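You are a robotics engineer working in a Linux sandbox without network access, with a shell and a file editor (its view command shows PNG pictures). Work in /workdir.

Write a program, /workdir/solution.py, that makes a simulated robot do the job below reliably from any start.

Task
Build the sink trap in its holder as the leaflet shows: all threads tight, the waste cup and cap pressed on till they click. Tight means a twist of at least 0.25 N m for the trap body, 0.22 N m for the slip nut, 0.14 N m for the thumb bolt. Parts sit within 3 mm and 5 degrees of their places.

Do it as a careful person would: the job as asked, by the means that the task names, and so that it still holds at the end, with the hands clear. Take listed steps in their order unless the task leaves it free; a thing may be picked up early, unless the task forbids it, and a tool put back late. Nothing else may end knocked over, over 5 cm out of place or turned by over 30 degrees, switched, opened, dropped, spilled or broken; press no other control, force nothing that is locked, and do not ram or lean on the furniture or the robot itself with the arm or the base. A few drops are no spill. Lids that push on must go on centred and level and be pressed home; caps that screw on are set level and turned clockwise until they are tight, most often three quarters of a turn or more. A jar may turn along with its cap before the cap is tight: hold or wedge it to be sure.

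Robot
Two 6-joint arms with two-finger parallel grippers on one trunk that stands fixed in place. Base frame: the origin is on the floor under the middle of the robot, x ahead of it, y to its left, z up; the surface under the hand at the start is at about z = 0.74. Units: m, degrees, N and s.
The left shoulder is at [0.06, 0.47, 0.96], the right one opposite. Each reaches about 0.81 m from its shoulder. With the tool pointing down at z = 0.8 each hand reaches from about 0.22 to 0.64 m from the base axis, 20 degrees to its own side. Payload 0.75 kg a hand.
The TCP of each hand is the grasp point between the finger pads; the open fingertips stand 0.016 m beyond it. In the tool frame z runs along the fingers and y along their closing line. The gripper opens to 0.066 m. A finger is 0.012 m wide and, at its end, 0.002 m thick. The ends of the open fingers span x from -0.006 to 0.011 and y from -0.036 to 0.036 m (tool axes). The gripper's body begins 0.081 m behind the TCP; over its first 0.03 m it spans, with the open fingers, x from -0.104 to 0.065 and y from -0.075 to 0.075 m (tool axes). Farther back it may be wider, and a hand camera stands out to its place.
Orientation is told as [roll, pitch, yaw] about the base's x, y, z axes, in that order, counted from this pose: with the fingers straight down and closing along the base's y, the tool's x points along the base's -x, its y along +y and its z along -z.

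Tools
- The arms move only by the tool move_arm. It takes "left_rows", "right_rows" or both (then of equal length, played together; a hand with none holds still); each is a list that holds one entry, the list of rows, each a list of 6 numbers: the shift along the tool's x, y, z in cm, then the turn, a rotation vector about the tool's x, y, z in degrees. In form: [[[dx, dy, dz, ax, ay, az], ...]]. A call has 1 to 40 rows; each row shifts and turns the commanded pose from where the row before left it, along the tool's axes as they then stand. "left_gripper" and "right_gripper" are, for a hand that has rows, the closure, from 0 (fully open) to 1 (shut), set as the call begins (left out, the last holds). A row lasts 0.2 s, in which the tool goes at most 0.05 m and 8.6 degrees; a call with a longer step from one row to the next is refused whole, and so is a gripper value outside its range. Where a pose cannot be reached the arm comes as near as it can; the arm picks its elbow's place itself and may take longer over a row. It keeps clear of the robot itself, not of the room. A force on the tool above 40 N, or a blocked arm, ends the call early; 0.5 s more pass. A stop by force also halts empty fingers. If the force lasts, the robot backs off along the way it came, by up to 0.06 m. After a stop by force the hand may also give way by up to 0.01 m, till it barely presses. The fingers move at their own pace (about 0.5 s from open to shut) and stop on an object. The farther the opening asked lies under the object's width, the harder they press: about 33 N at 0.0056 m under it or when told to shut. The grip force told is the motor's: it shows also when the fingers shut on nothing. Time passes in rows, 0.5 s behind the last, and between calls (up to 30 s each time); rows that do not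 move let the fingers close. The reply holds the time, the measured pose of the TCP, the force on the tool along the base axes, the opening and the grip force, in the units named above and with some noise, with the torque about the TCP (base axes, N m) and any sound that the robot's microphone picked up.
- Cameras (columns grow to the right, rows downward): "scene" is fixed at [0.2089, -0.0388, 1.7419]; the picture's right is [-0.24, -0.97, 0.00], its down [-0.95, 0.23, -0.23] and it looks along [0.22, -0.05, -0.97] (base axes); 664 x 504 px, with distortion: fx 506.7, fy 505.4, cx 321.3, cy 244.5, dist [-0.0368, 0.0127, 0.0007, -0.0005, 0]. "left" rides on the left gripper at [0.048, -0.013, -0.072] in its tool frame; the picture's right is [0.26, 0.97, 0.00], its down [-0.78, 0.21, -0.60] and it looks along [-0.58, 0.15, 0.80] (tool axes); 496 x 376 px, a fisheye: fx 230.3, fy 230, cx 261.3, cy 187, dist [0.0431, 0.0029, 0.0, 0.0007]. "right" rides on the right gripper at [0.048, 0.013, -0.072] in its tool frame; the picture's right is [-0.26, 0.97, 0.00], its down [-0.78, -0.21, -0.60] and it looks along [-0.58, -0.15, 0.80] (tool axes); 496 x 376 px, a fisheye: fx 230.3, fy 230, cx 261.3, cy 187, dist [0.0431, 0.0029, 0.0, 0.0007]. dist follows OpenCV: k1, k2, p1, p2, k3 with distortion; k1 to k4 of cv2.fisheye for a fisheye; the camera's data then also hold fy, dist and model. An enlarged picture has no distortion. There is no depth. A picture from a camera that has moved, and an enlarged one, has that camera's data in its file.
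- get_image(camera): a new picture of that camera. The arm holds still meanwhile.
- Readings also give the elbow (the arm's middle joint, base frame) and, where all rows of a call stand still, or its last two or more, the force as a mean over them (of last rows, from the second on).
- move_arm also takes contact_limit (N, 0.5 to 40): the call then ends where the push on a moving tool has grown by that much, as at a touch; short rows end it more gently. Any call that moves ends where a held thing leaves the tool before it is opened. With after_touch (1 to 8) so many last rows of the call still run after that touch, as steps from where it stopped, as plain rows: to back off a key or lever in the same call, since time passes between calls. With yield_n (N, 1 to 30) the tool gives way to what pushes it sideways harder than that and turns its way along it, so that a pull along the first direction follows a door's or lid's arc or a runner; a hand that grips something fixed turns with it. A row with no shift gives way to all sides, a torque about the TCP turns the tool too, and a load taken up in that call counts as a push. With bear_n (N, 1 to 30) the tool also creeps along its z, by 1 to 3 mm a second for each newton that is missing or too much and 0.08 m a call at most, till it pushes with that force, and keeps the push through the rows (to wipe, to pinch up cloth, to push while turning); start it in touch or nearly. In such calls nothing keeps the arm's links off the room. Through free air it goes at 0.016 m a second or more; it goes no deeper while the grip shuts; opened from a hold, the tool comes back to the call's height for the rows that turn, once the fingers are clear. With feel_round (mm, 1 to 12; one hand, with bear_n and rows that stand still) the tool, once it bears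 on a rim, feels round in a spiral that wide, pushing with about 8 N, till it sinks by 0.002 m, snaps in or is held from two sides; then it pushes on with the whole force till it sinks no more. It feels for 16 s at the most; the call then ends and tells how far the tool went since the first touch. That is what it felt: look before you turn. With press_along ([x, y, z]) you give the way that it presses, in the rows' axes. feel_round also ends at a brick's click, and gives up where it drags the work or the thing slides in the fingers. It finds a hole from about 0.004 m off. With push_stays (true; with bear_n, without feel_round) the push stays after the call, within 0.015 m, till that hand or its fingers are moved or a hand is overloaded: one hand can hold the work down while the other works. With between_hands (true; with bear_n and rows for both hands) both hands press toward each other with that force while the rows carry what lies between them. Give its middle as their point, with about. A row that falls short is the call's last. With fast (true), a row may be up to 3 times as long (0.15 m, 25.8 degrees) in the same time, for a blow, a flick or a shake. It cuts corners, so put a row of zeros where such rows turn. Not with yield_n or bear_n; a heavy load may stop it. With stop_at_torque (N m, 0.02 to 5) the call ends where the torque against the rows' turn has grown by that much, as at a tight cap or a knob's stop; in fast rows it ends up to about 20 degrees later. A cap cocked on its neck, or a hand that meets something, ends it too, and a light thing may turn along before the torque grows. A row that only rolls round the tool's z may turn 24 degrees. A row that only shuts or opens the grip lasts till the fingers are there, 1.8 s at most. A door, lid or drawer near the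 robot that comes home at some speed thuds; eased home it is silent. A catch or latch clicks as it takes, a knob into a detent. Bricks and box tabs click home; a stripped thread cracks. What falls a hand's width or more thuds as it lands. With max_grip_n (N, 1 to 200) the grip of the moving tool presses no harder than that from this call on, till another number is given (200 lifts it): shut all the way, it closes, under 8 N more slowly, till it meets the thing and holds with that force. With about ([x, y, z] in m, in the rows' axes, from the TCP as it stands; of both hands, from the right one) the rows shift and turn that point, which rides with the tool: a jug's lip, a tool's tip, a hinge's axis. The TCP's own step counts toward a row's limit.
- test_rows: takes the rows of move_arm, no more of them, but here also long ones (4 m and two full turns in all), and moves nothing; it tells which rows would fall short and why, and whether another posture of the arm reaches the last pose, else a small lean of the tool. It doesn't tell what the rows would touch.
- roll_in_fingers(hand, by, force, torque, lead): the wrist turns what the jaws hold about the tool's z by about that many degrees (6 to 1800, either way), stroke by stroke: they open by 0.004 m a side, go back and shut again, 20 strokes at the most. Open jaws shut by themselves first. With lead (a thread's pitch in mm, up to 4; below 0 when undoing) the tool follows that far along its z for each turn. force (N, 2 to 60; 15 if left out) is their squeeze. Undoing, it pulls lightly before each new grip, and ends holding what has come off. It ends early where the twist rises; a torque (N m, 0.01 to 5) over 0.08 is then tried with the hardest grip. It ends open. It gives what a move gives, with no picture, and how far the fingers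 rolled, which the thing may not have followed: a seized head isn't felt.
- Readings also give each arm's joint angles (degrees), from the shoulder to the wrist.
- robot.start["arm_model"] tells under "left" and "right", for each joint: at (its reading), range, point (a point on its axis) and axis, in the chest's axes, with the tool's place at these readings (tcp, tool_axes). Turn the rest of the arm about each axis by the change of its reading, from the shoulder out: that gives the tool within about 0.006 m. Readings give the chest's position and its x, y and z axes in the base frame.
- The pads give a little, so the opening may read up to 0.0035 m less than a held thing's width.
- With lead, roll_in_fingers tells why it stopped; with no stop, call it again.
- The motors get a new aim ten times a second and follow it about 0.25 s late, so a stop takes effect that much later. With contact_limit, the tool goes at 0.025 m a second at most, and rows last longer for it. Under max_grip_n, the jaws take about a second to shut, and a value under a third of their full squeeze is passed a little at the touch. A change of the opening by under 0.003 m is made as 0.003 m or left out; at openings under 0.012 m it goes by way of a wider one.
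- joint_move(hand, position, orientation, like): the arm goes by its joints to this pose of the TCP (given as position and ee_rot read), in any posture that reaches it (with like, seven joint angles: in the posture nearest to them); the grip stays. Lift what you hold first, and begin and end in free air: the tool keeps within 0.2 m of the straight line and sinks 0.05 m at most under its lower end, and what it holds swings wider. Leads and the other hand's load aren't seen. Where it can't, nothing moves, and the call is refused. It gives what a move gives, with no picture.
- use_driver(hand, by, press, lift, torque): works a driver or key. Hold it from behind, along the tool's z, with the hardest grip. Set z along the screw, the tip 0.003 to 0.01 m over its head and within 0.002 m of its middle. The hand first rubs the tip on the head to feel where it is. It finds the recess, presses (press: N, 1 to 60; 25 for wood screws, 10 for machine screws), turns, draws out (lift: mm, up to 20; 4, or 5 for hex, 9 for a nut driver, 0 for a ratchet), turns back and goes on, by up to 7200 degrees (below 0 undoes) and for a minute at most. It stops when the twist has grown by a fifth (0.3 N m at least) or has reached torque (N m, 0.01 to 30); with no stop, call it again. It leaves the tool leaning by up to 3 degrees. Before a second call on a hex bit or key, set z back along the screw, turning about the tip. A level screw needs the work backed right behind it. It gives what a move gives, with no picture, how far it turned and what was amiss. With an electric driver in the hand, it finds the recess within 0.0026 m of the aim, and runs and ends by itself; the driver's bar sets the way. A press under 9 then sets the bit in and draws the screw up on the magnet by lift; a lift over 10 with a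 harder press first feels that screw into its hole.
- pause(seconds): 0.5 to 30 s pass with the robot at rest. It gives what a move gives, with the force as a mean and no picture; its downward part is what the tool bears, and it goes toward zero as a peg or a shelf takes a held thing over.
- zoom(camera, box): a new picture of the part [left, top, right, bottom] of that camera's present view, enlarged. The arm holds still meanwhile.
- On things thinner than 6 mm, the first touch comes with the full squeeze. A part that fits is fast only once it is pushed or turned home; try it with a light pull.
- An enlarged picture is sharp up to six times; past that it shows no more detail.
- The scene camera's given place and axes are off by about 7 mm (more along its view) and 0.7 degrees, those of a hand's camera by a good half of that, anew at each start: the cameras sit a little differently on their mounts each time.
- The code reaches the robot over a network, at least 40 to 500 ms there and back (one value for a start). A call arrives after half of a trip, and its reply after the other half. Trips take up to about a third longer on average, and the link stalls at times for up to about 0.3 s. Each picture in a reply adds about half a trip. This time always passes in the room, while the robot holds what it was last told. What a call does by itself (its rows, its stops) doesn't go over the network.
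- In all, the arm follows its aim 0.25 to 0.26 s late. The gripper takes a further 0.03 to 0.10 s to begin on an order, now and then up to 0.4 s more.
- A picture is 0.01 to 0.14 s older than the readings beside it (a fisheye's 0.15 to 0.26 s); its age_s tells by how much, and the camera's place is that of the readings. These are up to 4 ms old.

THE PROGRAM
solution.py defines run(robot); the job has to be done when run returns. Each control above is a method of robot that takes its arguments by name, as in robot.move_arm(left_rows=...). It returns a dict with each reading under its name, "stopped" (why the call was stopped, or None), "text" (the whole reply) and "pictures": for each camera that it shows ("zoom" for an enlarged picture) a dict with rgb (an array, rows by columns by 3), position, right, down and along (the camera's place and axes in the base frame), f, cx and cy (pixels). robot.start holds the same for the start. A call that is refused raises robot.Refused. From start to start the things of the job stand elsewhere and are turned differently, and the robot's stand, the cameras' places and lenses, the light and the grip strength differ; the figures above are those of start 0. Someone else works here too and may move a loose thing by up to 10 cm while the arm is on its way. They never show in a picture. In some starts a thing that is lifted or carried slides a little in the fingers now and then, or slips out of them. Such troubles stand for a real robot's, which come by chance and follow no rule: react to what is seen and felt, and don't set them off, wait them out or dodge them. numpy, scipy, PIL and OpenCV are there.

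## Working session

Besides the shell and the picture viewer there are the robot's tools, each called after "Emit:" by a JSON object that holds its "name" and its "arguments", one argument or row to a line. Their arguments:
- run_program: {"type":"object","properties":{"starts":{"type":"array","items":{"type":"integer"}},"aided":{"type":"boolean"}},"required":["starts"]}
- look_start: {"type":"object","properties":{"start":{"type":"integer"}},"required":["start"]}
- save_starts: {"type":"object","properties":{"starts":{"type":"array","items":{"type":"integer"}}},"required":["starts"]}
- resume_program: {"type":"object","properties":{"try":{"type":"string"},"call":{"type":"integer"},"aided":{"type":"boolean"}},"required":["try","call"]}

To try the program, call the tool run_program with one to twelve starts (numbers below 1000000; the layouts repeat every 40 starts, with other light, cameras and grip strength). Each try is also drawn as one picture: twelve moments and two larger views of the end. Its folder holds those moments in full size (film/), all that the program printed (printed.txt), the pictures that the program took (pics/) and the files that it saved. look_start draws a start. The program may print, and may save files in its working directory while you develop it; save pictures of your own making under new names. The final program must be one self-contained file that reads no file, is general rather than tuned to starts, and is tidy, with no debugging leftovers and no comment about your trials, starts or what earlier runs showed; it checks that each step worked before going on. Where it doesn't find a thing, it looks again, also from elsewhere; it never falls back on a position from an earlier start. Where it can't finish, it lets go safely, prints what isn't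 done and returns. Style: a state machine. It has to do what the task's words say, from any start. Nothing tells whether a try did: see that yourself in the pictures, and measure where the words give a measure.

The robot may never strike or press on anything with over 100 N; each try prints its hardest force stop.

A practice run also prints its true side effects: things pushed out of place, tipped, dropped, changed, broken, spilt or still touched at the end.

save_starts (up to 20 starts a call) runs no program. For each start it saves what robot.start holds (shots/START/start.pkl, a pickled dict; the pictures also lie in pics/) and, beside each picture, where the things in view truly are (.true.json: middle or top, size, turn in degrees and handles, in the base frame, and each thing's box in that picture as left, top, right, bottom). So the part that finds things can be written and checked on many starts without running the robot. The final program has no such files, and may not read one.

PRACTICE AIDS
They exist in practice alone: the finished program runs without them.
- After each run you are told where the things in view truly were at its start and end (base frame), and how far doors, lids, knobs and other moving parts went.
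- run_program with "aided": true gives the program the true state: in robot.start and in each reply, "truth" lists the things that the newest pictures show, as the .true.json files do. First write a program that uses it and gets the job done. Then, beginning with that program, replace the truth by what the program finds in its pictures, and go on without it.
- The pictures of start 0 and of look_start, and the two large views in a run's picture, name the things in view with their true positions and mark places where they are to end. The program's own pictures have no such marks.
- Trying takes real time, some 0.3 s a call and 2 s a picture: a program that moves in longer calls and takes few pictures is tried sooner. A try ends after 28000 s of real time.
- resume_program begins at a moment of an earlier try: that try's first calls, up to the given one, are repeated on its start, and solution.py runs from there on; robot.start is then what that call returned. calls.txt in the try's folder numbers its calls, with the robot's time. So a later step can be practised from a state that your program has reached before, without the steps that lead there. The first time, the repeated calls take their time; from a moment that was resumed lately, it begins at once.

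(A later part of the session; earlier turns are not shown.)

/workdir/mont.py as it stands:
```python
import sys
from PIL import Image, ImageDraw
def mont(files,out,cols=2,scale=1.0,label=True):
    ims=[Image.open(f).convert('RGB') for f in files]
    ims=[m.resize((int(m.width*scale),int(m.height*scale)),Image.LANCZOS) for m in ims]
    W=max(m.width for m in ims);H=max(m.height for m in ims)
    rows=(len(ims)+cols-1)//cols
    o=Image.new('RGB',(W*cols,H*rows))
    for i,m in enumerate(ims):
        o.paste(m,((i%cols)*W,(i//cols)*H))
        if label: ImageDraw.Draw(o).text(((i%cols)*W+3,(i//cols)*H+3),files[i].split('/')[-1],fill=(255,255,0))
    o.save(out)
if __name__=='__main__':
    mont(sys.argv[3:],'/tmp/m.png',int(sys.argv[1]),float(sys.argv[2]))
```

Emit:
{"name": "run_program", "arguments": {
  "starts": [302,303,306,307,311,313,316,321,323,305,339,325],
  "aided": false
}}

```text
start 302: the program ran to its end; ended at 1556 s after 704 calls; force stops 0; side effects: none; picture: runs/047_start302/film.png
truly, at the start (base frame, m): sediment cup middle [0.496, 0.108, 0.776], turned -17.0 degrees; sealing ring middle [0.408, 0.06, 0.757], turned -90.0 degrees; dip tube middle [0.339, 0.131, 0.795], turned -160.0 degrees; red washer middle [0.405, 0.141, 0.751], turned -164.0 degrees; sealing ring middle [0.408, -0.19, 0.757], turned -90.0 degrees; waste strainer middle [0.513, -0.321, 0.756], turned 12.0 degrees; trap body middle [0.504, 0.218, 0.768], turned 133.0 degrees; slip nut middle [0.29, -0.157, 0.758], turned -123.0 degrees; waste cup middle [0.503, -0.19, 0.768], turned -90.0 degrees; thumb bolt middle [0.337, -0.07, 0.758], turned 103.0 degrees; waste cap middle [0.394, -0.336, 0.753], turned 85.0 degrees; trap holder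 middle [0.453, -0.065, 0.762], turned -90.0 degrees; blue work board middle [0.418, -0.065, 0.751], turned -90.0 degrees
truly, at the end (base frame, m): sediment cup middle [0.454, -0.064, 0.786], turned -90.0 degrees; sealing ring middle [0.453, -0.064, 0.804], turned -12.0 degrees; dip tube middle [0.453, -0.064, 0.886], turned 133.0 degrees; red washer middle [0.453, -0.064, 0.877], turned 81.0 degrees; sealing ring middle [0.452, -0.064, 0.959], turned -57.0 degrees; waste strainer middle [0.453, -0.064, 0.955], turned 58.0 degrees; trap body middle [0.439, -0.064, 0.84], turned -90.0 degrees; slip nut middle [0.454, -0.064, 0.875], turned 147.0 degrees; waste cup middle [0.453, -0.064, 0.94], turned 148.0 degrees; thumb bolt middle [0.453, -0.064, 0.958], turned -26.0 degrees; waste cap middle [0.453, -0.064, 0.977], turned 151.0 degrees
sediment cup: done
lower sealing ring: done
trap body: done
dip tube: done
red washer: done
slip nut: done
waste cup: done
upper sealing ring: done
waste strainer: done
thumb bolt: done
waste cap: done
The sink trap is built.

start 303: the program ran to its end; ended at 1603 s after 753 calls; force stops 0; side effects: none; picture: runs/047_start303/film.png
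truly, at the start (base frame, m): sediment cup middle [0.538, 0.02, 0.776], turned -30.0 degrees; sealing ring middle [0.458, 0.01, 0.757], turned -90.0 degrees; dip tube middle [0.368, 0.008, 0.795], turned 0.0 degrees; red washer middle [0.332, -0.192, 0.751], turned -86.0 degrees; sealing ring middle [0.458, -0.24, 0.757], turned -90.0 degrees; waste strainer middle [0.571, -0.352, 0.756], turned 76.0 degrees; trap body middle [0.541, 0.155, 0.776], turned 55.0 degrees; slip nut middle [0.361, -0.122, 0.758], turned -56.0 degrees; waste cup middle [0.572, -0.245, 0.768], turned -22.0 degrees; thumb bolt middle [0.324, -0.303, 0.757], turned -157.0 degrees; waste cap middle [0.427, -0.368, 0.755], turned 162.0 degrees; blue work board middle [0.468, -0.115, 0.751], turned -90.0 degrees; trap holder middle [0.503, -0.115, 0.762], turned -90.0 degrees; sink trap leaflet middle [0.747, -0.142, 0.873], turned -95.0 degrees
truly, at the end (base frame, m): sediment cup middle [0.504, -0.114, 0.786], turned -90.0 degrees; sealing ring middle [0.505, -0.114, 0.804], turned 172.0 degrees; dip tube middle [0.505, -0.114, 0.886], turned 82.0 degrees; red washer middle [0.505, -0.114, 0.877], turned 160.0 degrees; sealing ring middle [0.505, -0.114, 0.959], turned -62.0 degrees; waste strainer middle [0.505, -0.114, 0.955], turned 102.0 degrees; trap body middle [0.489, -0.114, 0.84], turned -89.0 degrees; slip nut middle [0.504, -0.114, 0.875], turned -152.0 degrees; waste cup middle [0.505, -0.114, 0.94], turned -31.0 degrees; thumb bolt middle [0.505, -0.114, 0.958], turned -83.0 degrees; waste cap middle [0.505, -0.114, 0.977], turned -158.0 degrees
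sediment cup: done
lower sealing ring: the fingers closed to 0 mm on it
lower sealing ring: done
trap body: done
dip tube: done
red washer: done
slip nut: done
waste cup: done
upper sealing ring: done
waste strainer: done
thumb bolt: done
waste cap: done
The sink trap is built.

start 306: the program ran to its end; ended at 1547 s after 790 calls; force stops 0; side effects: none; picture: runs/047_start306/film.png
truly, at the start (base frame, m): sediment cup middle [0.589, 0.154, 0.776], turned 176.0 degrees; sealing ring middle [0.508, 0.16, 0.757], turned -90.0 degrees; dip tube middle [0.422, 0.041, 0.795], turned 12.0 degrees; red washer middle [0.445, 0.228, 0.751], turned -153.0 degrees; sealing ring middle [0.508, -0.09, 0.757], turned -90.0 degrees; waste strainer middle [0.666, -0.243, 0.753], turned -160.0 degrees; trap body middle [0.588, 0.255, 0.782], turned -90.0 degrees; slip nut middle [0.369, -0.142, 0.756], turned -142.0 degrees; waste cup middle [0.611, -0.144, 0.768], turned 71.0 degrees; thumb bolt middle [0.515, -0.204, 0.758], turned 3.0 degrees; waste cap middle [0.408, -0.222, 0.755], turned -103.0 degrees; blue work board middle [0.518, 0.035, 0.751], turned -90.0 degrees; trap holder middle [0.553, 0.035, 0.762], turned -90.0 degrees
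truly, at the end (base frame, m): sediment cup middle [0.553, 0.035, 0.786], turned 179.0 degrees; sealing ring middle [0.553, 0.034, 0.804], turned -56.0 degrees; dip tube middle [0.552, 0.035, 0.886], turned -45.0 degrees; red washer middle [0.553, 0.035, 0.877], turned 162.0 degrees; sealing ring middle [0.553, 0.036, 0.959], turned -57.0 degrees; waste strainer middle [0.552, 0.035, 0.955], turned -83.0 degrees; trap body middle [0.538, 0.035, 0.84], turned -90.0 degrees; slip nut middle [0.553, 0.035, 0.875], turned -76.0 degrees; waste cup middle [0.552, 0.035, 0.94], turned 130.0 degrees; thumb bolt middle [0.552, 0.035, 0.958], turned -137.0 degrees; waste cap middle [0.552, 0.035, 0.977], turned -174.0 degrees
sediment cup: done
lower sealing ring: done
trap body: done
dip tube: done
red washer: done
slip nut: done
waste cup: done
upper sealing ring: done
waste strainer: done
thumb bolt: done
waste cap: done
The sink trap is built.

start 307: the program ran to its end; ended at 1572 s after 733 calls; force stops 0; side effects: none; picture: runs/047_start307/film.png
truly, at the start (base frame, m): sediment cup middle [0.503, -0.04, 0.776], turned -90.0 degrees; sealing ring middle [0.408, -0.04, 0.757], turned -90.0 degrees; dip tube middle [0.396, 0.055, 0.795], turned -179.0 degrees; red washer middle [0.29, -0.186, 0.751], turned 180.0 degrees; sealing ring middle [0.408, -0.29, 0.757], turned -90.0 degrees; waste strainer middle [0.483, -0.434, 0.756], turned 169.0 degrees; trap body middle [0.481, 0.064, 0.776], turned 86.0 degrees; slip nut middle [0.303, 0.059, 0.758], turned 157.0 degrees; waste cup middle [0.502, -0.315, 0.768], turned 174.0 degrees; thumb bolt middle [0.348, -0.457, 0.75], turned -65.0 degrees; waste cap middle [0.311, -0.277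, 0.755], turned -165.0 degrees; blue work board middle [0.418, -0.165, 0.751], turned -90.0 degrees; trap holder middle [0.453, -0.165, 0.762], turned -90.0 degrees; sink trap leaflet middle [0.7, -0.189, 0.873], turned -83.0 degrees
truly, at the end (base frame, m): sediment cup middle [0.455, -0.165, 0.786], turned 0.0 degrees; sealing ring middle [0.456, -0.165, 0.804], turned -160.0 degrees; dip tube middle [0.456, -0.165, 0.886], turned 109.0 degrees; red washer middle [0.455, -0.165, 0.877], turned -47.0 degrees; sealing ring middle [0.455, -0.166, 0.959], turned -51.0 degrees; waste strainer middle [0.456, -0.165, 0.955], turned 63.0 degrees; trap body middle [0.44, -0.165, 0.84], turned -92.0 degrees; slip nut middle [0.455, -0.165, 0.875], turned 10.0 degrees; waste cup middle [0.456, -0.165, 0.94], turned 19.0 degrees; thumb bolt middle [0.456, -0.165, 0.958], turned -58.0 degrees; waste cap middle [0.456, -0.165, 0.977], turned -157.0 degrees
sediment cup: the right arm was stopped: stopped in row 8 (right hand): the held thing left the tool; the commanded pose is now the measured one
sediment cup: done
lower sealing ring: done
trap body: done
dip tube: done
red washer: the right arm was stopped: stopped in row 18 (right hand): the held thing left the tool; the commanded pose is now the measured one
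red washer: done
slip nut: done
waste cup: done
upper sealing ring: done
waste strainer: done
thumb bolt: done
waste cap: done
The sink trap is built.

start 311: the program ran to its end; ended at 1442 s after 775 calls; force stops 0; side effects: none; picture: runs/047_start311/film.png
truly, at the start (base frame, m): sediment cup middle [0.586, 0.018, 0.776], turned 94.0 degrees; sealing ring middle [0.508, 0.01, 0.757], turned -90.0 degrees; dip tube middle [0.403, 0.124, 0.795], turned -16.0 degrees; red washer middle [0.503, 0.113, 0.751], turned -142.0 degrees; sealing ring middle [0.508, -0.24, 0.757], turned -90.0 degrees; waste strainer middle [0.596, -0.36, 0.756], turned 166.0 degrees; trap body middle [0.594, 0.165, 0.774], turned 90.0 degrees; slip nut middle [0.395, -0.135, 0.758], turned -107.0 degrees; waste cup middle [0.603, -0.24, 0.768], turned -90.0 degrees; thumb bolt middle [0.516, -0.371, 0.758], turned 23.0 degrees; waste cap middle [0.44, -0.249, 0.755], turned -11.0 degrees; blue work board middle [0.518, -0.115, 0.751], turned -90.0 degrees; trap holder middle [0.553, -0.115, 0.762], turned -90.0 degrees
truly, at the end (base frame, m): sediment cup middle [0.553, -0.116, 0.786], turned 0.0 degrees; sealing ring middle [0.554, -0.115, 0.804], turned -135.0 degrees; dip tube middle [0.554, -0.115, 0.886], turned -72.0 degrees; red washer middle [0.553, -0.116, 0.877], turned 72.0 degrees; sealing ring middle [0.554, -0.116, 0.959], turned -58.0 degrees; waste strainer middle [0.554, -0.116, 0.955], turned -158.0 degrees; trap body middle [0.539, -0.119, 0.84], turned -76.0 degrees; slip nut middle [0.553, -0.116, 0.875], turned -47.0 degrees; waste cup middle [0.554, -0.115, 0.94], turned -178.0 degrees; thumb bolt middle [0.554, -0.115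, 0.958], turned -149.0 degrees; waste cap middle [0.554, -0.115, 0.977], turned -106.0 degrees
sediment cup: done
lower sealing ring: the right arm was stopped: stopped in row 9 (right hand): the held thing left the tool; the commanded pose is now the measured one
lower sealing ring: done
trap body: done
dip tube: done
red washer: done
slip nut: done
waste cup: done
upper sealing ring: done
waste strainer: done
thumb bolt: done
waste cap: done
The sink trap is built.

start 313: the program ran to its end; ended at 1721 s after 790 calls; force stops 0; side effects: none; picture: runs/047_start313/film.png
truly, at the start (base frame, m): sediment cup middle [0.635, 0.243, 0.772], turned -99.0 degrees; sealing ring middle [0.458, 0.11, 0.757], turned -90.0 degrees; dip tube middle [0.351, 0.123, 0.795], turned -146.0 degrees; red washer middle [0.323, -0.199, 0.75], turned 112.0 degrees; sealing ring middle [0.458, -0.14, 0.757], turned -90.0 degrees; waste strainer middle [0.553, -0.23, 0.756], turned -90.0 degrees; trap body middle [0.565, 0.152, 0.776], turned -167.0 degrees; slip nut middle [0.319, -0.069, 0.756], turned -159.0 degrees; waste cup middle [0.553, -0.14, 0.768], turned -90.0 degrees; thumb bolt middle [0.335, 0.179, 0.758], turned 32.0 degrees; waste cap middle [0.443, -0.217, 0.755], turned 131.0 degrees; blue work board middle [0.468, -0.015, 0.751], turned -90.0 degrees; trap holder middle [0.503, -0.015, 0.762], turned -90.0 degrees
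truly, at the end (base frame, m): sediment cup middle [0.503, -0.015, 0.786], turned -91.0 degrees; sealing ring middle [0.504, -0.015, 0.804], turned -37.0 degrees; dip tube middle [0.503, -0.015, 0.886], turned -165.0 degrees; red washer middle [0.503, -0.015, 0.877], turned 12.0 degrees; sealing ring middle [0.503, -0.014, 0.959], turned -13.0 degrees; waste strainer middle [0.503, -0.014, 0.955], turned 4.0 degrees; trap body middle [0.488, -0.015, 0.84], turned -90.0 degrees; slip nut middle [0.503, -0.015, 0.875], turned 67.0 degrees; waste cup middle [0.503, -0.015, 0.94], turned -131.0 degrees; thumb bolt middle [0.503, -0.015, 0.958], turned 123.0 degrees; waste cap middle [0.503, -0.015, 0.977], turned 50.0 degrees
sediment cup: done
lower sealing ring: done
trap body: done
dip tube: done
red washer: done
slip nut: done
waste cup: done
upper sealing ring: done
waste strainer: done
thumb bolt: done
waste cap: done
The sink trap is built.

start 316: the program ran to its end; ended at 1223 s after 673 calls; force stops 0; side effects: none; picture: runs/047_start316/film.png
truly, at the start (base frame, m): sediment cup middle [0.553, 0.01, 0.776], turned -90.0 degrees; sealing ring middle [0.458, 0.01, 0.757], turned -90.0 degrees; dip tube middle [0.347, -0.067, 0.795], turned 145.0 degrees; red washer middle [0.4, 0.084, 0.751], turned -14.0 degrees; sealing ring middle [0.458, -0.24, 0.757], turned -90.0 degrees; waste strainer middle [0.545, -0.365, 0.756], turned -60.0 degrees; trap body middle [0.538, 0.105, 0.782], turned -90.0 degrees; slip nut middle [0.317, -0.181, 0.756], turned -106.0 degrees; waste cup middle [0.553, -0.24, 0.768], turned -90.0 degrees; thumb bolt middle [0.398, -0.146, 0.758], turned 99.0 degrees; waste cap middle [0.362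, -0.312, 0.755], turned 56.0 degrees; blue work board middle [0.468, -0.115, 0.751], turned -90.0 degrees; trap holder middle [0.503, -0.115, 0.762], turned -90.0 degrees
truly, at the end (base frame, m): sediment cup middle [0.503, -0.115, 0.786], turned 179.0 degrees; sealing ring middle [0.504, -0.115, 0.804], turned 179.0 degrees; dip tube middle [0.503, -0.114, 0.886], turned -146.0 degrees; red washer middle [0.503, -0.115, 0.877], turned 38.0 degrees; sealing ring middle [0.503, -0.114, 0.959], turned -92.0 degrees; waste strainer middle [0.502, -0.114, 0.956], turned -24.0 degrees; trap body middle [0.488, -0.114, 0.84], turned -92.0 degrees; slip nut middle [0.503, -0.115, 0.875], turned 122.0 degrees; waste cup middle [0.503, -0.114, 0.94], turned 153.0 degrees; thumb bolt middle [0.399, -0.144, 0.758], turned 86.0 degrees; waste cap middle [0.362, -0.312, 0.755], turned 56.0 degrees
sediment cup: done
lower sealing ring: done
trap body: done
dip tube: done
red washer: done
slip nut: done
waste cup: done
upper sealing ring: done
waste strainer: done
thumb bolt: no hand can take it from where it lies
thumb bolt: no hand can take it from where it lies
thumb bolt: no hand can take it from where it lies
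thumb bolt: no hand can take it from where it lies
thumb bolt: no hand can take it from where it lies
thumb bolt: no hand can take it from where it lies
thumb bolt: no hand can take it from where it lies
thumb bolt: no hand can take it from where it lies
thumb bolt: no hand can take it from where it lies
thumb bolt: no hand can take it from where it lies
Not done: thumb bolt, waste cap

start 321: the program ran to its end; ended at 1484 s after 751 calls; force stops 0; side effects: none; picture: runs/047_start321/film.png
truly, at the start (base frame, m): sediment cup middle [0.553, 0.11, 0.776], turned -90.0 degrees; sealing ring middle [0.458, 0.11, 0.757], turned -90.0 degrees; dip tube middle [0.439, 0.196, 0.795], turned -115.0 degrees; red washer middle [0.344, 0.243, 0.751], turned -177.0 degrees; sealing ring middle [0.458, -0.14, 0.757], turned -90.0 degrees; waste strainer middle [0.515, -0.238, 0.756], turned -28.0 degrees; trap body middle [0.524, 0.205, 0.776], turned 43.0 degrees; slip nut middle [0.345, 0.034, 0.758], turned -172.0 degrees; waste cup middle [0.553, -0.14, 0.768], turned -90.0 degrees; thumb bolt middle [0.357, -0.187, 0.758], turned 112.0 degrees; waste cap middle [0.382, -0.267, 0.755], turned 19.0 degrees; blue work board middle [0.468, -0.015, 0.751], turned -90.0 degrees; trap holder middle [0.503, -0.015, 0.762], turned -90.0 degrees
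truly, at the end (base frame, m): sediment cup middle [0.502, -0.015, 0.786], turned -90.0 degrees; sealing ring middle [0.503, -0.016, 0.804], turned -171.0 degrees; dip tube middle [0.503, -0.015, 0.886], turned 126.0 degrees; red washer middle [0.502, -0.015, 0.877], turned -95.0 degrees; sealing ring middle [0.502, -0.016, 0.959], turned -8.0 degrees; waste strainer middle [0.502, -0.015, 0.955], turned 82.0 degrees; trap body middle [0.487, -0.015, 0.84], turned -90.0 degrees; slip nut middle [0.502, -0.015, 0.875], turned -107.0 degrees; waste cup middle [0.503, -0.015, 0.94], turned -136.0 degrees; thumb bolt middle [0.503, -0.015, 0.958], turned -104.0 degrees; waste cap middle [0.503, -0.015, 0.977], turned 87.0 degrees
sediment cup: done
lower sealing ring: done
trap body: done
dip tube: done
red washer: done
slip nut: done
waste cup: done
upper sealing ring: done
waste strainer: done
thumb bolt: done
waste cap: done
The sink trap is built.

start 323: the program ran to its end; ended at 456 s after 201 calls; force stops 0; side effects: none; picture: runs/047_start323/film.png
truly, at the start (base frame, m): sediment cup middle [0.553, 0.06, 0.776], turned -90.0 degrees; sealing ring middle [0.458, 0.06, 0.757], turned -90.0 degrees; dip tube middle [0.441, 0.171, 0.795], turned 176.0 degrees; red washer middle [0.316, 0.168, 0.748], turned 48.0 degrees; sealing ring middle [0.458, -0.19, 0.757], turned -90.0 degrees; waste strainer middle [0.533, -0.312, 0.756], turned 176.0 degrees; trap body middle [0.538, 0.155, 0.782], turned -90.0 degrees; slip nut middle [0.317, -0.054, 0.756], turned -147.0 degrees; waste cup middle [0.553, -0.19, 0.768], turned -90.0 degrees; thumb bolt middle [0.384, 0.205, 0.756], turned 74.0 degrees; waste cap middle [0.339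, -0.203, 0.755], turned 50.0 degrees; trap holder middle [0.503, -0.065, 0.762], turned -90.0 degrees; blue work board middle [0.468, -0.065, 0.751], turned -90.0 degrees
truly, at the end (base frame, m): sediment cup middle [0.631, 0.072, 0.768], turned -90.0 degrees; sealing ring middle [0.458, 0.06, 0.757], turned -90.0 degrees; dip tube middle [0.441, 0.171, 0.795], turned 176.0 degrees; red washer middle [0.316, 0.168, 0.748], turned 48.0 degrees; sealing ring middle [0.458, -0.19, 0.757], turned -90.0 degrees; waste strainer middle [0.533, -0.312, 0.756], turned 176.0 degrees; trap body middle [0.538, 0.155, 0.782], turned -90.0 degrees; slip nut middle [0.317, -0.054, 0.756], turned -147.0 degrees; waste cup middle [0.553, -0.19, 0.768], turned -90.0 degrees; thumb bolt middle [0.384, 0.205, 0.756], turned 74.0 degrees; waste cap middle [0.339, -0.203, 0.755], turned 50.0 degrees
sediment cup: the fingers closed to 0 mm on it
sediment cup: no hand can take it from where it lies
sediment cup: it is not seen to sit right
sediment cup: no hand can take it from where it lies
sediment cup: no hand can take it from where it lies
sediment cup: it is nowhere to be seen
sediment cup: no hand can take it from where it lies
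sediment cup: no hand can take it from where it lies
sediment cup: it is not where it was
sediment cup: no hand can take it from where it lies
Not done: sediment cup, lower sealing ring, trap body, dip tube, red washer, slip nut, waste cup, upper sealing ring, waste strainer, thumb bolt, waste cap

start 305: the program ran to its end; ended at 1655 s after 836 calls; force stops 0; side effects: none; picture: runs/047_start305/film.png
truly, at the start (base frame, m): sediment cup middle [0.58, 0.009, 0.776], turned 167.0 degrees; sealing ring middle [0.458, 0.01, 0.757], turned -90.0 degrees; dip tube middle [0.485, 0.217, 0.756], turned 1.0 degrees; red washer middle [0.451, 0.088, 0.751], turned 17.0 degrees; sealing ring middle [0.458, -0.24, 0.757], turned -90.0 degrees; waste strainer middle [0.673, -0.375, 0.748], turned 18.0 degrees; trap body middle [0.544, 0.166, 0.768], turned 119.0 degrees; slip nut middle [0.34, -0.078, 0.758], turned 20.0 degrees; waste cup middle [0.553, -0.24, 0.768], turned -90.0 degrees; thumb bolt middle [0.351, -0.25, 0.758], turned -93.0 degrees; waste cap middle [0.365, -0.393, 0.752], turned -119.0 degrees; blue work board middle [0.468, -0.115, 0.751], turned -90.0 degrees; trap holder middle [0.503, -0.115, 0.762], turned -90.0 degrees
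truly, at the end (base frame, m): sediment cup middle [0.504, -0.116, 0.786], turned 180.0 degrees; sealing ring middle [0.504, -0.115, 0.804], turned -130.0 degrees; dip tube middle [0.504, -0.116, 0.886], turned 147.0 degrees; red washer middle [0.504, -0.116, 0.877], turned -79.0 degrees; sealing ring middle [0.504, -0.115, 0.959], turned -85.0 degrees; waste strainer middle [0.504, -0.115, 0.955], turned -36.0 degrees; trap body middle [0.489, -0.115, 0.84], turned -91.0 degrees; slip nut middle [0.504, -0.116, 0.875], turned 27.0 degrees; waste cup middle [0.504, -0.116, 0.94], turned 158.0 degrees; thumb bolt middle [0.504, -0.116, 0.958], turned -138.0 degrees; waste cap middle [0.504, -0.116, 0.977], turned -171.0 degrees
sediment cup: done
lower sealing ring: done
trap body: done
dip tube: done
red washer: done
slip nut: done
waste cup: done
upper sealing ring: done
waste strainer: done
thumb bolt: done
waste cap: the right arm was stopped: stopped in row 5 (right hand): the held thing left the tool; the commanded pose is now the measured one
waste cap: done
The sink trap is built.

start 339: the program ran to its end; ended at 2124 s after 892 calls; force stops 0; side effects: bt bolt on the floor; picture: runs/047_start339/film.png
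truly, at the start (base frame, m): sediment cup middle [0.553, 0.01, 0.776], turned -90.0 degrees; sealing ring middle [0.458, 0.01, 0.757], turned -90.0 degrees; dip tube middle [0.386, 0.22, 0.756], turned -92.0 degrees; red washer middle [0.314, -0.026, 0.748], turned -54.0 degrees; sealing ring middle [0.458, -0.24, 0.757], turned -90.0 degrees; waste strainer middle [0.515, -0.333, 0.756], turned 119.0 degrees; trap body middle [0.525, 0.13, 0.776], turned -135.0 degrees; slip nut middle [0.379, -0.11, 0.758], turned -14.0 degrees; waste cup middle [0.553, -0.24, 0.768], turned -90.0 degrees; thumb bolt middle [0.313, -0.155, 0.75], turned -110.0 degrees; waste cap middle [0.378, -0.302, 0.755], turned 127.0 degrees; blue work board middle [0.468, -0.115, 0.751], turned -90.0 degrees; trap holder middle [0.503, -0.115, 0.762], turned -90.0 degrees
truly, at the end (base frame, m): sediment cup middle [0.503, -0.115, 0.786], turned 179.0 degrees; sealing ring middle [0.503, -0.115, 0.804], turned -2.0 degrees; dip tube middle [0.503, -0.115, 0.886], turned -83.0 degrees; red washer middle [0.503, -0.115, 0.877], turned 170.0 degrees; sealing ring middle [0.503, -0.115, 0.959], turned 149.0 degrees; waste strainer middle [0.503, -0.115, 0.956], turned 81.0 degrees; trap body middle [0.488, -0.114, 0.84], turned -93.0 degrees; slip nut middle [0.503, -0.115, 0.875], turned 99.0 degrees; thumb bolt middle [-0.146, 0.43, 0.01], turned 134.0 degrees; waste cap middle [0.378, -0.302, 0.755], turned 127.0 degrees
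sediment cup: done
lower sealing ring: done
trap body: done
dip tube: done
red washer: done
slip nut: done
waste cup: done
upper sealing ring: done
waste strainer: done
thumb bolt: the right arm was stopped: stopped in row 8 (right hand): the held thing left the tool; the commanded pose is now the measured one
thumb bolt: it is nowhere to be seen
thumb bolt: it is nowhere to be seen
thumb bolt: it is nowhere to be seen
thumb bolt: it is nowhere to be seen
thumb bolt: it is nowhere to be seen
thumb bolt: it is nowhere to be seen
thumb bolt: it is nowhere to be seen
thumb bolt: it is nowhere to be seen
thumb bolt: it is nowhere to be seen
Not done: thumb bolt, waste cap

start 325: the program ran to its end; ended at 1491 s after 775 calls; force stops 0; side effects: none; picture: runs/047_start325/film.png
truly, at the start (base frame, m): sediment cup middle [0.553, 0.11, 0.776], turned -90.0 degrees; sealing ring middle [0.458, 0.11, 0.757], turned -90.0 degrees; dip tube middle [0.459, 0.206, 0.795], turned 100.0 degrees; red washer middle [0.332, 0.241, 0.749], turned 121.0 degrees; sealing ring middle [0.458, -0.14, 0.757], turned -90.0 degrees; waste strainer middle [0.542, -0.261, 0.756], turned -112.0 degrees; trap body middle [0.628, 0.263, 0.768], turned 17.0 degrees; slip nut middle [0.313, -0.171, 0.755], turned -21.0 degrees; waste cup middle [0.568, -0.138, 0.768], turned 134.0 degrees; thumb bolt middle [0.431, 0.265, 0.75], turned 29.0 degrees; waste cap middle [0.384, -0.092, 0.755], turned -15.0 degrees; blue work board middle [0.468, -0.015, 0.751], turned -90.0 degrees; trap holder middle [0.503, -0.015, 0.762], turned -90.0 degrees; sink trap leaflet middle [0.766, -0.041, 0.873], turned -78.0 degrees
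truly, at the end (base frame, m): sediment cup middle [0.503, -0.016, 0.786], turned 180.0 degrees; sealing ring middle [0.504, -0.015, 0.804], turned 173.0 degrees; dip tube middle [0.504, -0.016, 0.886], turned 173.0 degrees; red washer middle [0.504, -0.016, 0.877], turned -1.0 degrees; sealing ring middle [0.504, -0.016, 0.959], turned -12.0 degrees; waste strainer middle [0.503, -0.017, 0.955], turned -19.0 degrees; trap body middle [0.488, -0.015, 0.84], turned -92.0 degrees; slip nut middle [0.503, -0.016, 0.875], turned -156.0 degrees; waste cup middle [0.504, -0.016, 0.94], turned 94.0 degrees; thumb bolt middle [0.504, -0.016, 0.958], turned -7.0 degrees; waste cap middle [0.504, -0.016, 0.977], turned -98.0 degrees
sediment cup: done
lower sealing ring: done
trap body: done
dip tube: done
red washer: done
slip nut: done
waste cup: done
upper sealing ring: done
waste strainer: done
thumb bolt: done
waste cap: done
The sink trap is built.
```

View /workdir/runs/047_start323/film.png

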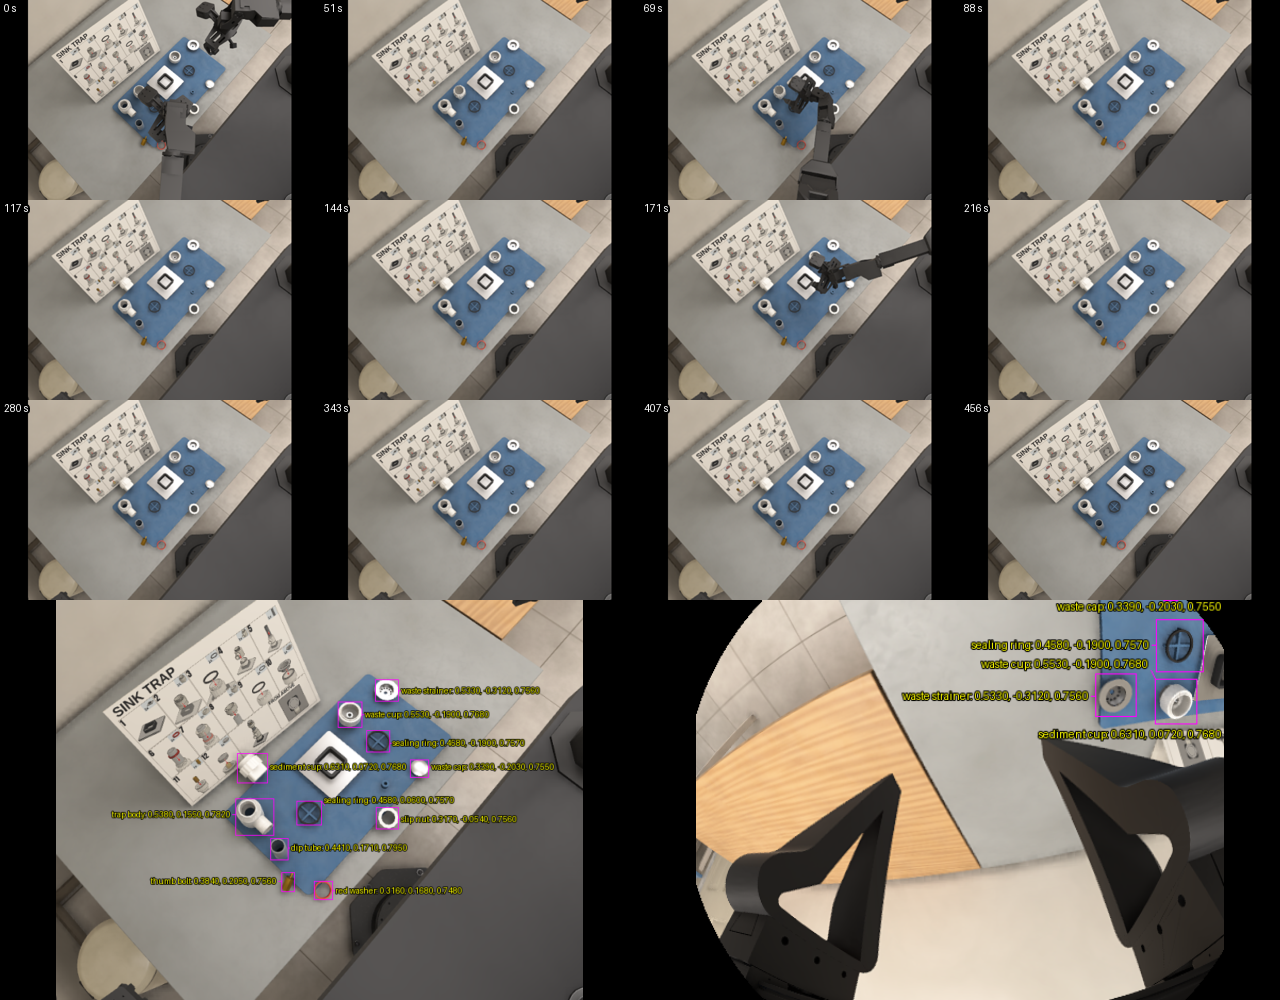

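```bash
cd /workdir; ls runs/047_start323 runs/047_start323/pics | head -150 | tr '\n' ' '; echo; head -c 3000 runs/047_start323/calls.txt
```

```text
runs/047_start323: calls.txt film film.png pics printed.txt solution.py  runs/047_start323/pics: 000_left.json 000_left.png 000_right.json 000_right.png 000_scene.json 000_scene.png 002_zoom.json 002_zoom.png 004_zoom.json 004_zoom.png 008_zoom.json 008_zoom.png 009_zoom.json 009_zoom.png 010_zoom.json 010_zoom.png 011_zoom.json 011_zoom.png 012_zoom.json 012_zoom.png 013_zoom.json 013_zoom.png 014_zoom.json 014_zoom.png 015_zoom.json 015_zoom.png 016_zoom.json 016_zoom.png 017_zoom.json 017_zoom.png 018_zoom.json 018_zoom.png 019_zoom.json 019_zoom.png 022_zoom.json 022_zoom.png 027_zoom.json 027_zoom.png 032_zoom.json 032_zoom.png 034_zoom.json 034_zoom.png 044_zoom.json 044_zoom.png 045_zoom.json 045_zoom.png 046_zoom.json 046_zoom.png 047_zoom.json 047_zoom.png 048_zoom.json 048_zoom.png 049_zoom.json 049_zoom.png 050_zoom.json 050_zoom.png 051_zoom.json 051_zoom.png 052_zoom.json 052_zoom.png 053_zoom.json 053_zoom.png 054_zoom.json 054_zoom.png 055_zoom.json 055_zoom.png 057_zoom.json 057_zoom.png 058_zoom.json 058_zoom.png 059_zoom.json 059_zoom.png 060_zoom.json 060_zoom.png 061_zoom.json 061_zoom.png 062_zoom.json 062_zoom.png 063_zoom.json 063_zoom.png 064_zoom.json 064_zoom.png 065_zoom.json 065_zoom.png 066_zoom.json 066_zoom.png 069_zoom.json 069_zoom.png 073_zoom.json 073_zoom.png 077_zoom.json 077_zoom.png 083_zoom.json 083_zoom.png 084_zoom.json 084_zoom.png 085_zoom.json 085_zoom.png 086_zoom.json 086_zoom.png 087_zoom.json 087_zoom.png 088_zoom.json 088_zoom.png 089_zoom.json 089_zoom.png 090_zoom.json 090_zoom.png 091_zoom.json 091_zoom.png 092_zoom.json 092_zoom.png 093_zoom.json 093_zoom.png 094_zoom.json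 094_zoom.png 096_zoom.json 096_zoom.png 097_zoom.json 097_zoom.png 098_zoom.json 098_zoom.png 099_zoom.json 099_zoom.png 100_zoom.json 100_zoom.png 101_zoom.json 101_zoom.png 102_zoom.json 102_zoom.png 103_zoom.json 103_zoom.png 104_zoom.json 104_zoom.png 105_zoom.json 105_zoom.png 106_zoom.json 106_zoom.png 107_zoom.json 107_zoom.png 108_zoom.json 
1 2.1 s joint_move
2 2.2 s zoom
3 4.0 s joint_move
4 4.1 s zoom
5 6.0 s move_arm
6 7.8 s move_arm
7 7.9 s zoom
8 8.1 s zoom
9 8.3 s zoom
10 8.5 s zoom
11 8.7 s zoom
12 8.9 s zoom
13 9.1 s zoom
14 9.3 s zoom
15 9.6 s zoom
16 9.8 s zoom
17 10.0 s zoom
18 10.2 s zoom
19 45.5 s move_arm
20 45.6 s zoom
21 51.2 s move_arm
22 56.7 s move_arm
23 56.8 s zoom
24 62.6 s move_arm
25 68.8 s move_arm
26 68.9 s zoom
27 71.6 s move_arm
28 71.7 s zoom
29 73.6 s move_arm
30 75.2 s move_arm
31 77.7 s move_arm
32 78.8 s move_arm
33 81.7 s move_arm
34 87.9 s move_arm
35 88.0 s zoom
36 88.2 s zoom
37 88.4 s zoom
38 88.6 s zoom
39 88.8 s zoom
40 89.0 s zoom
41 89.2 s zoom
42 89.4 s zoom
43 89.6 s zoom
44 89.8 s zoom
45 90.0 s zoom
46 100.0 s zoom
47 100.2 s zoom
48 100.4 s zoom
49 100.6 s zoom
50 100.8 s zoom
51 101.0 s zoom
52 101.2 s zoom
53 101.3 s zoom
54 101.5 s zoom
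55 101.7 s zoom
56 101.9 s zoom
57 109.9 s move_arm
58 110.0 s zoom
59 116.7 s move_arm
60 122.5 s move_arm
61 122.5 s zoom
62 128.8 s move_arm
63 134.2 s move_arm
64 134.2 s zoom
65 136.5 s move_arm
66 139.3 s move_arm
67 144.5 s move_arm
68 144.6 s zoom
69 144.8 s zoom
70 145.0 s zoom
71 145.2 s zoom
72 145.4 s zoom
73 145.6 s zoom
74 145.8 s zoom
75 146.0 s zoom
76 146.2 s zoom
77 146.4 s zoom
78 146.6 s zoom
79 156.2 s zoom
80 156.4 s zoom
81 156.6 s zoom
82 156.8 s zoom
83 157.0 s zoom
84 157.2 s zoom
85 157.4 s zoom
86 157.6 s zoom
87 157.8 s zoom
88 158.0 s zoom
89 158.2 s zoom
90 161.0 s zoom
91 161.2 s zoom
92 161.4 s zoom
93 161.6 s zoom
94 161.8 s zoom
95 162.0 s zoom
96 162.2 s zoom
97 162.4 s zoom
98 162.6 s zoom
99 162.8 s zoom
100 163.1 s zoom
101 170.9 s move_arm
102 171.0 s zoom
103 173.6 s move_arm
104 173.7 s zoom
105 176.4 s move_arm
106 176.5 s zoom
107 182.7 s move_arm
108 187.4 s move_arm
109 187.5 s zoom
110 199.9 s move_arm
111 204.3 s move_arm
112 204.4 s zoom
113 216.3 s move_arm
114 221.5 s move_arm
115 221.6 s zoom
116 234.4 s move_arm
117 240.8 s move_arm
118 240.9 s zoom
119 256.1 s move_arm
120 263.4 s move_arm
121 263.6 s zoom
122 279.6 s move_arm
123 284.5 s move_arm
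124 284.6 s zoom
125 299.1 s move_arm
126 300.3 s move_arm
127 300.4 s zoom
128 313.4 s move_arm
129 318.6 s move_arm
130 318.7 s zoom
131 329.8 s move_arm
132 329.9 s zoom
133 343.0 s move_arm
134 343.1 s zoom
135 343.3 s zoom
136 343.5 s zoom
137 343.7 s zoom
138 343.9 s zoom
139 344.1 s zoom
140 344.3 s zoom
141 344.5 s zoom
142 344.7 s zoom
143 344.9 s zoom
144 345.1 s zoom
145 355.6 s zoom
146 355.8 s zoom
147 356.0 s zoom
148 356.2 s zoom
149 356.4 s zoom
150 356.6 s zoom
151 356.8 s zoom
152 357.0 s zoom
153 357.3 s zoom
154 357.5 s zoom
155 357.7 s zoom
156 360.7 s zoom
157 360.9 s zoom
158 361.1 s zoom
159 361.3 s zoom
160 361.5 s zoom
161 361.7 s zoom
162 361.9 s zoom
163 362.1 s zoom
164 362.3 s zoom
165 362.5 s zoom
166 362.7 s zoom
167 370.5 s move_arm
168 370.6 s zoom
169 379.0 s move_arm
170 379.1 s zoom
171 385.4 s move_arm
172 391.0 s move_arm
173 391.1 s zoom
174 394.4 s move_arm
175 394
```

```bash
cd /workdir && python3 mont.py 3 0.85 runs/047_start323/pics/0{22,27,32,34}_zoom.png runs/047_start323/pics/0{69,77}_zoom.png; cat runs/047_start323/pics/034_zoom.json; ls runs/047_start323/film; sed -n 175,205p runs/047_start323/calls.txt | tr '\n' ';'
```

```text
{"position": [0.4429, 0.0193, 0.8348], "right": [-0.4098, 0.8901, -0.1995], "down": [-0.0439, 0.1992, 0.979], "along": [0.9111, 0.41, -0.0426], "f": 179.2, "cx": 250.7, "cy": 333.4, "age_s": 0.229}00_0s.png
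01_51s.png
02_69s.png
03_88s.png
04_117s.png
05_144s.png
06_171s.png
07_216s.png
08_280s.png
09_343s.png
10_407s.png
11_456s.png
175 394.5 s zoom;176 406.9 s move_arm;177 411.3 s move_arm;178 411.4 s zoom;179 424.5 s move_arm;180 429.5 s move_arm;181 429.6 s zoom;182 435.9 s move_arm;183 441.6 s move_arm;184 441.6 s zoom;185 444.0 s move_arm;186 444.1 s zoom;187 453.0 s move_arm;188 453.1 s zoom;189 453.3 s zoom;190 453.5 s zoom;191 453.7 s zoom;192 453.9 s zoom;193 454.2 s zoom;194 454.4 s zoom;195 454.6 s zoom;196 454.8 s zoom;197 455.0 s zoom;198 455.3 s zoom;199 455.5 s zoom;200 455.7 s zoom;201 456.0 s zoom;
```

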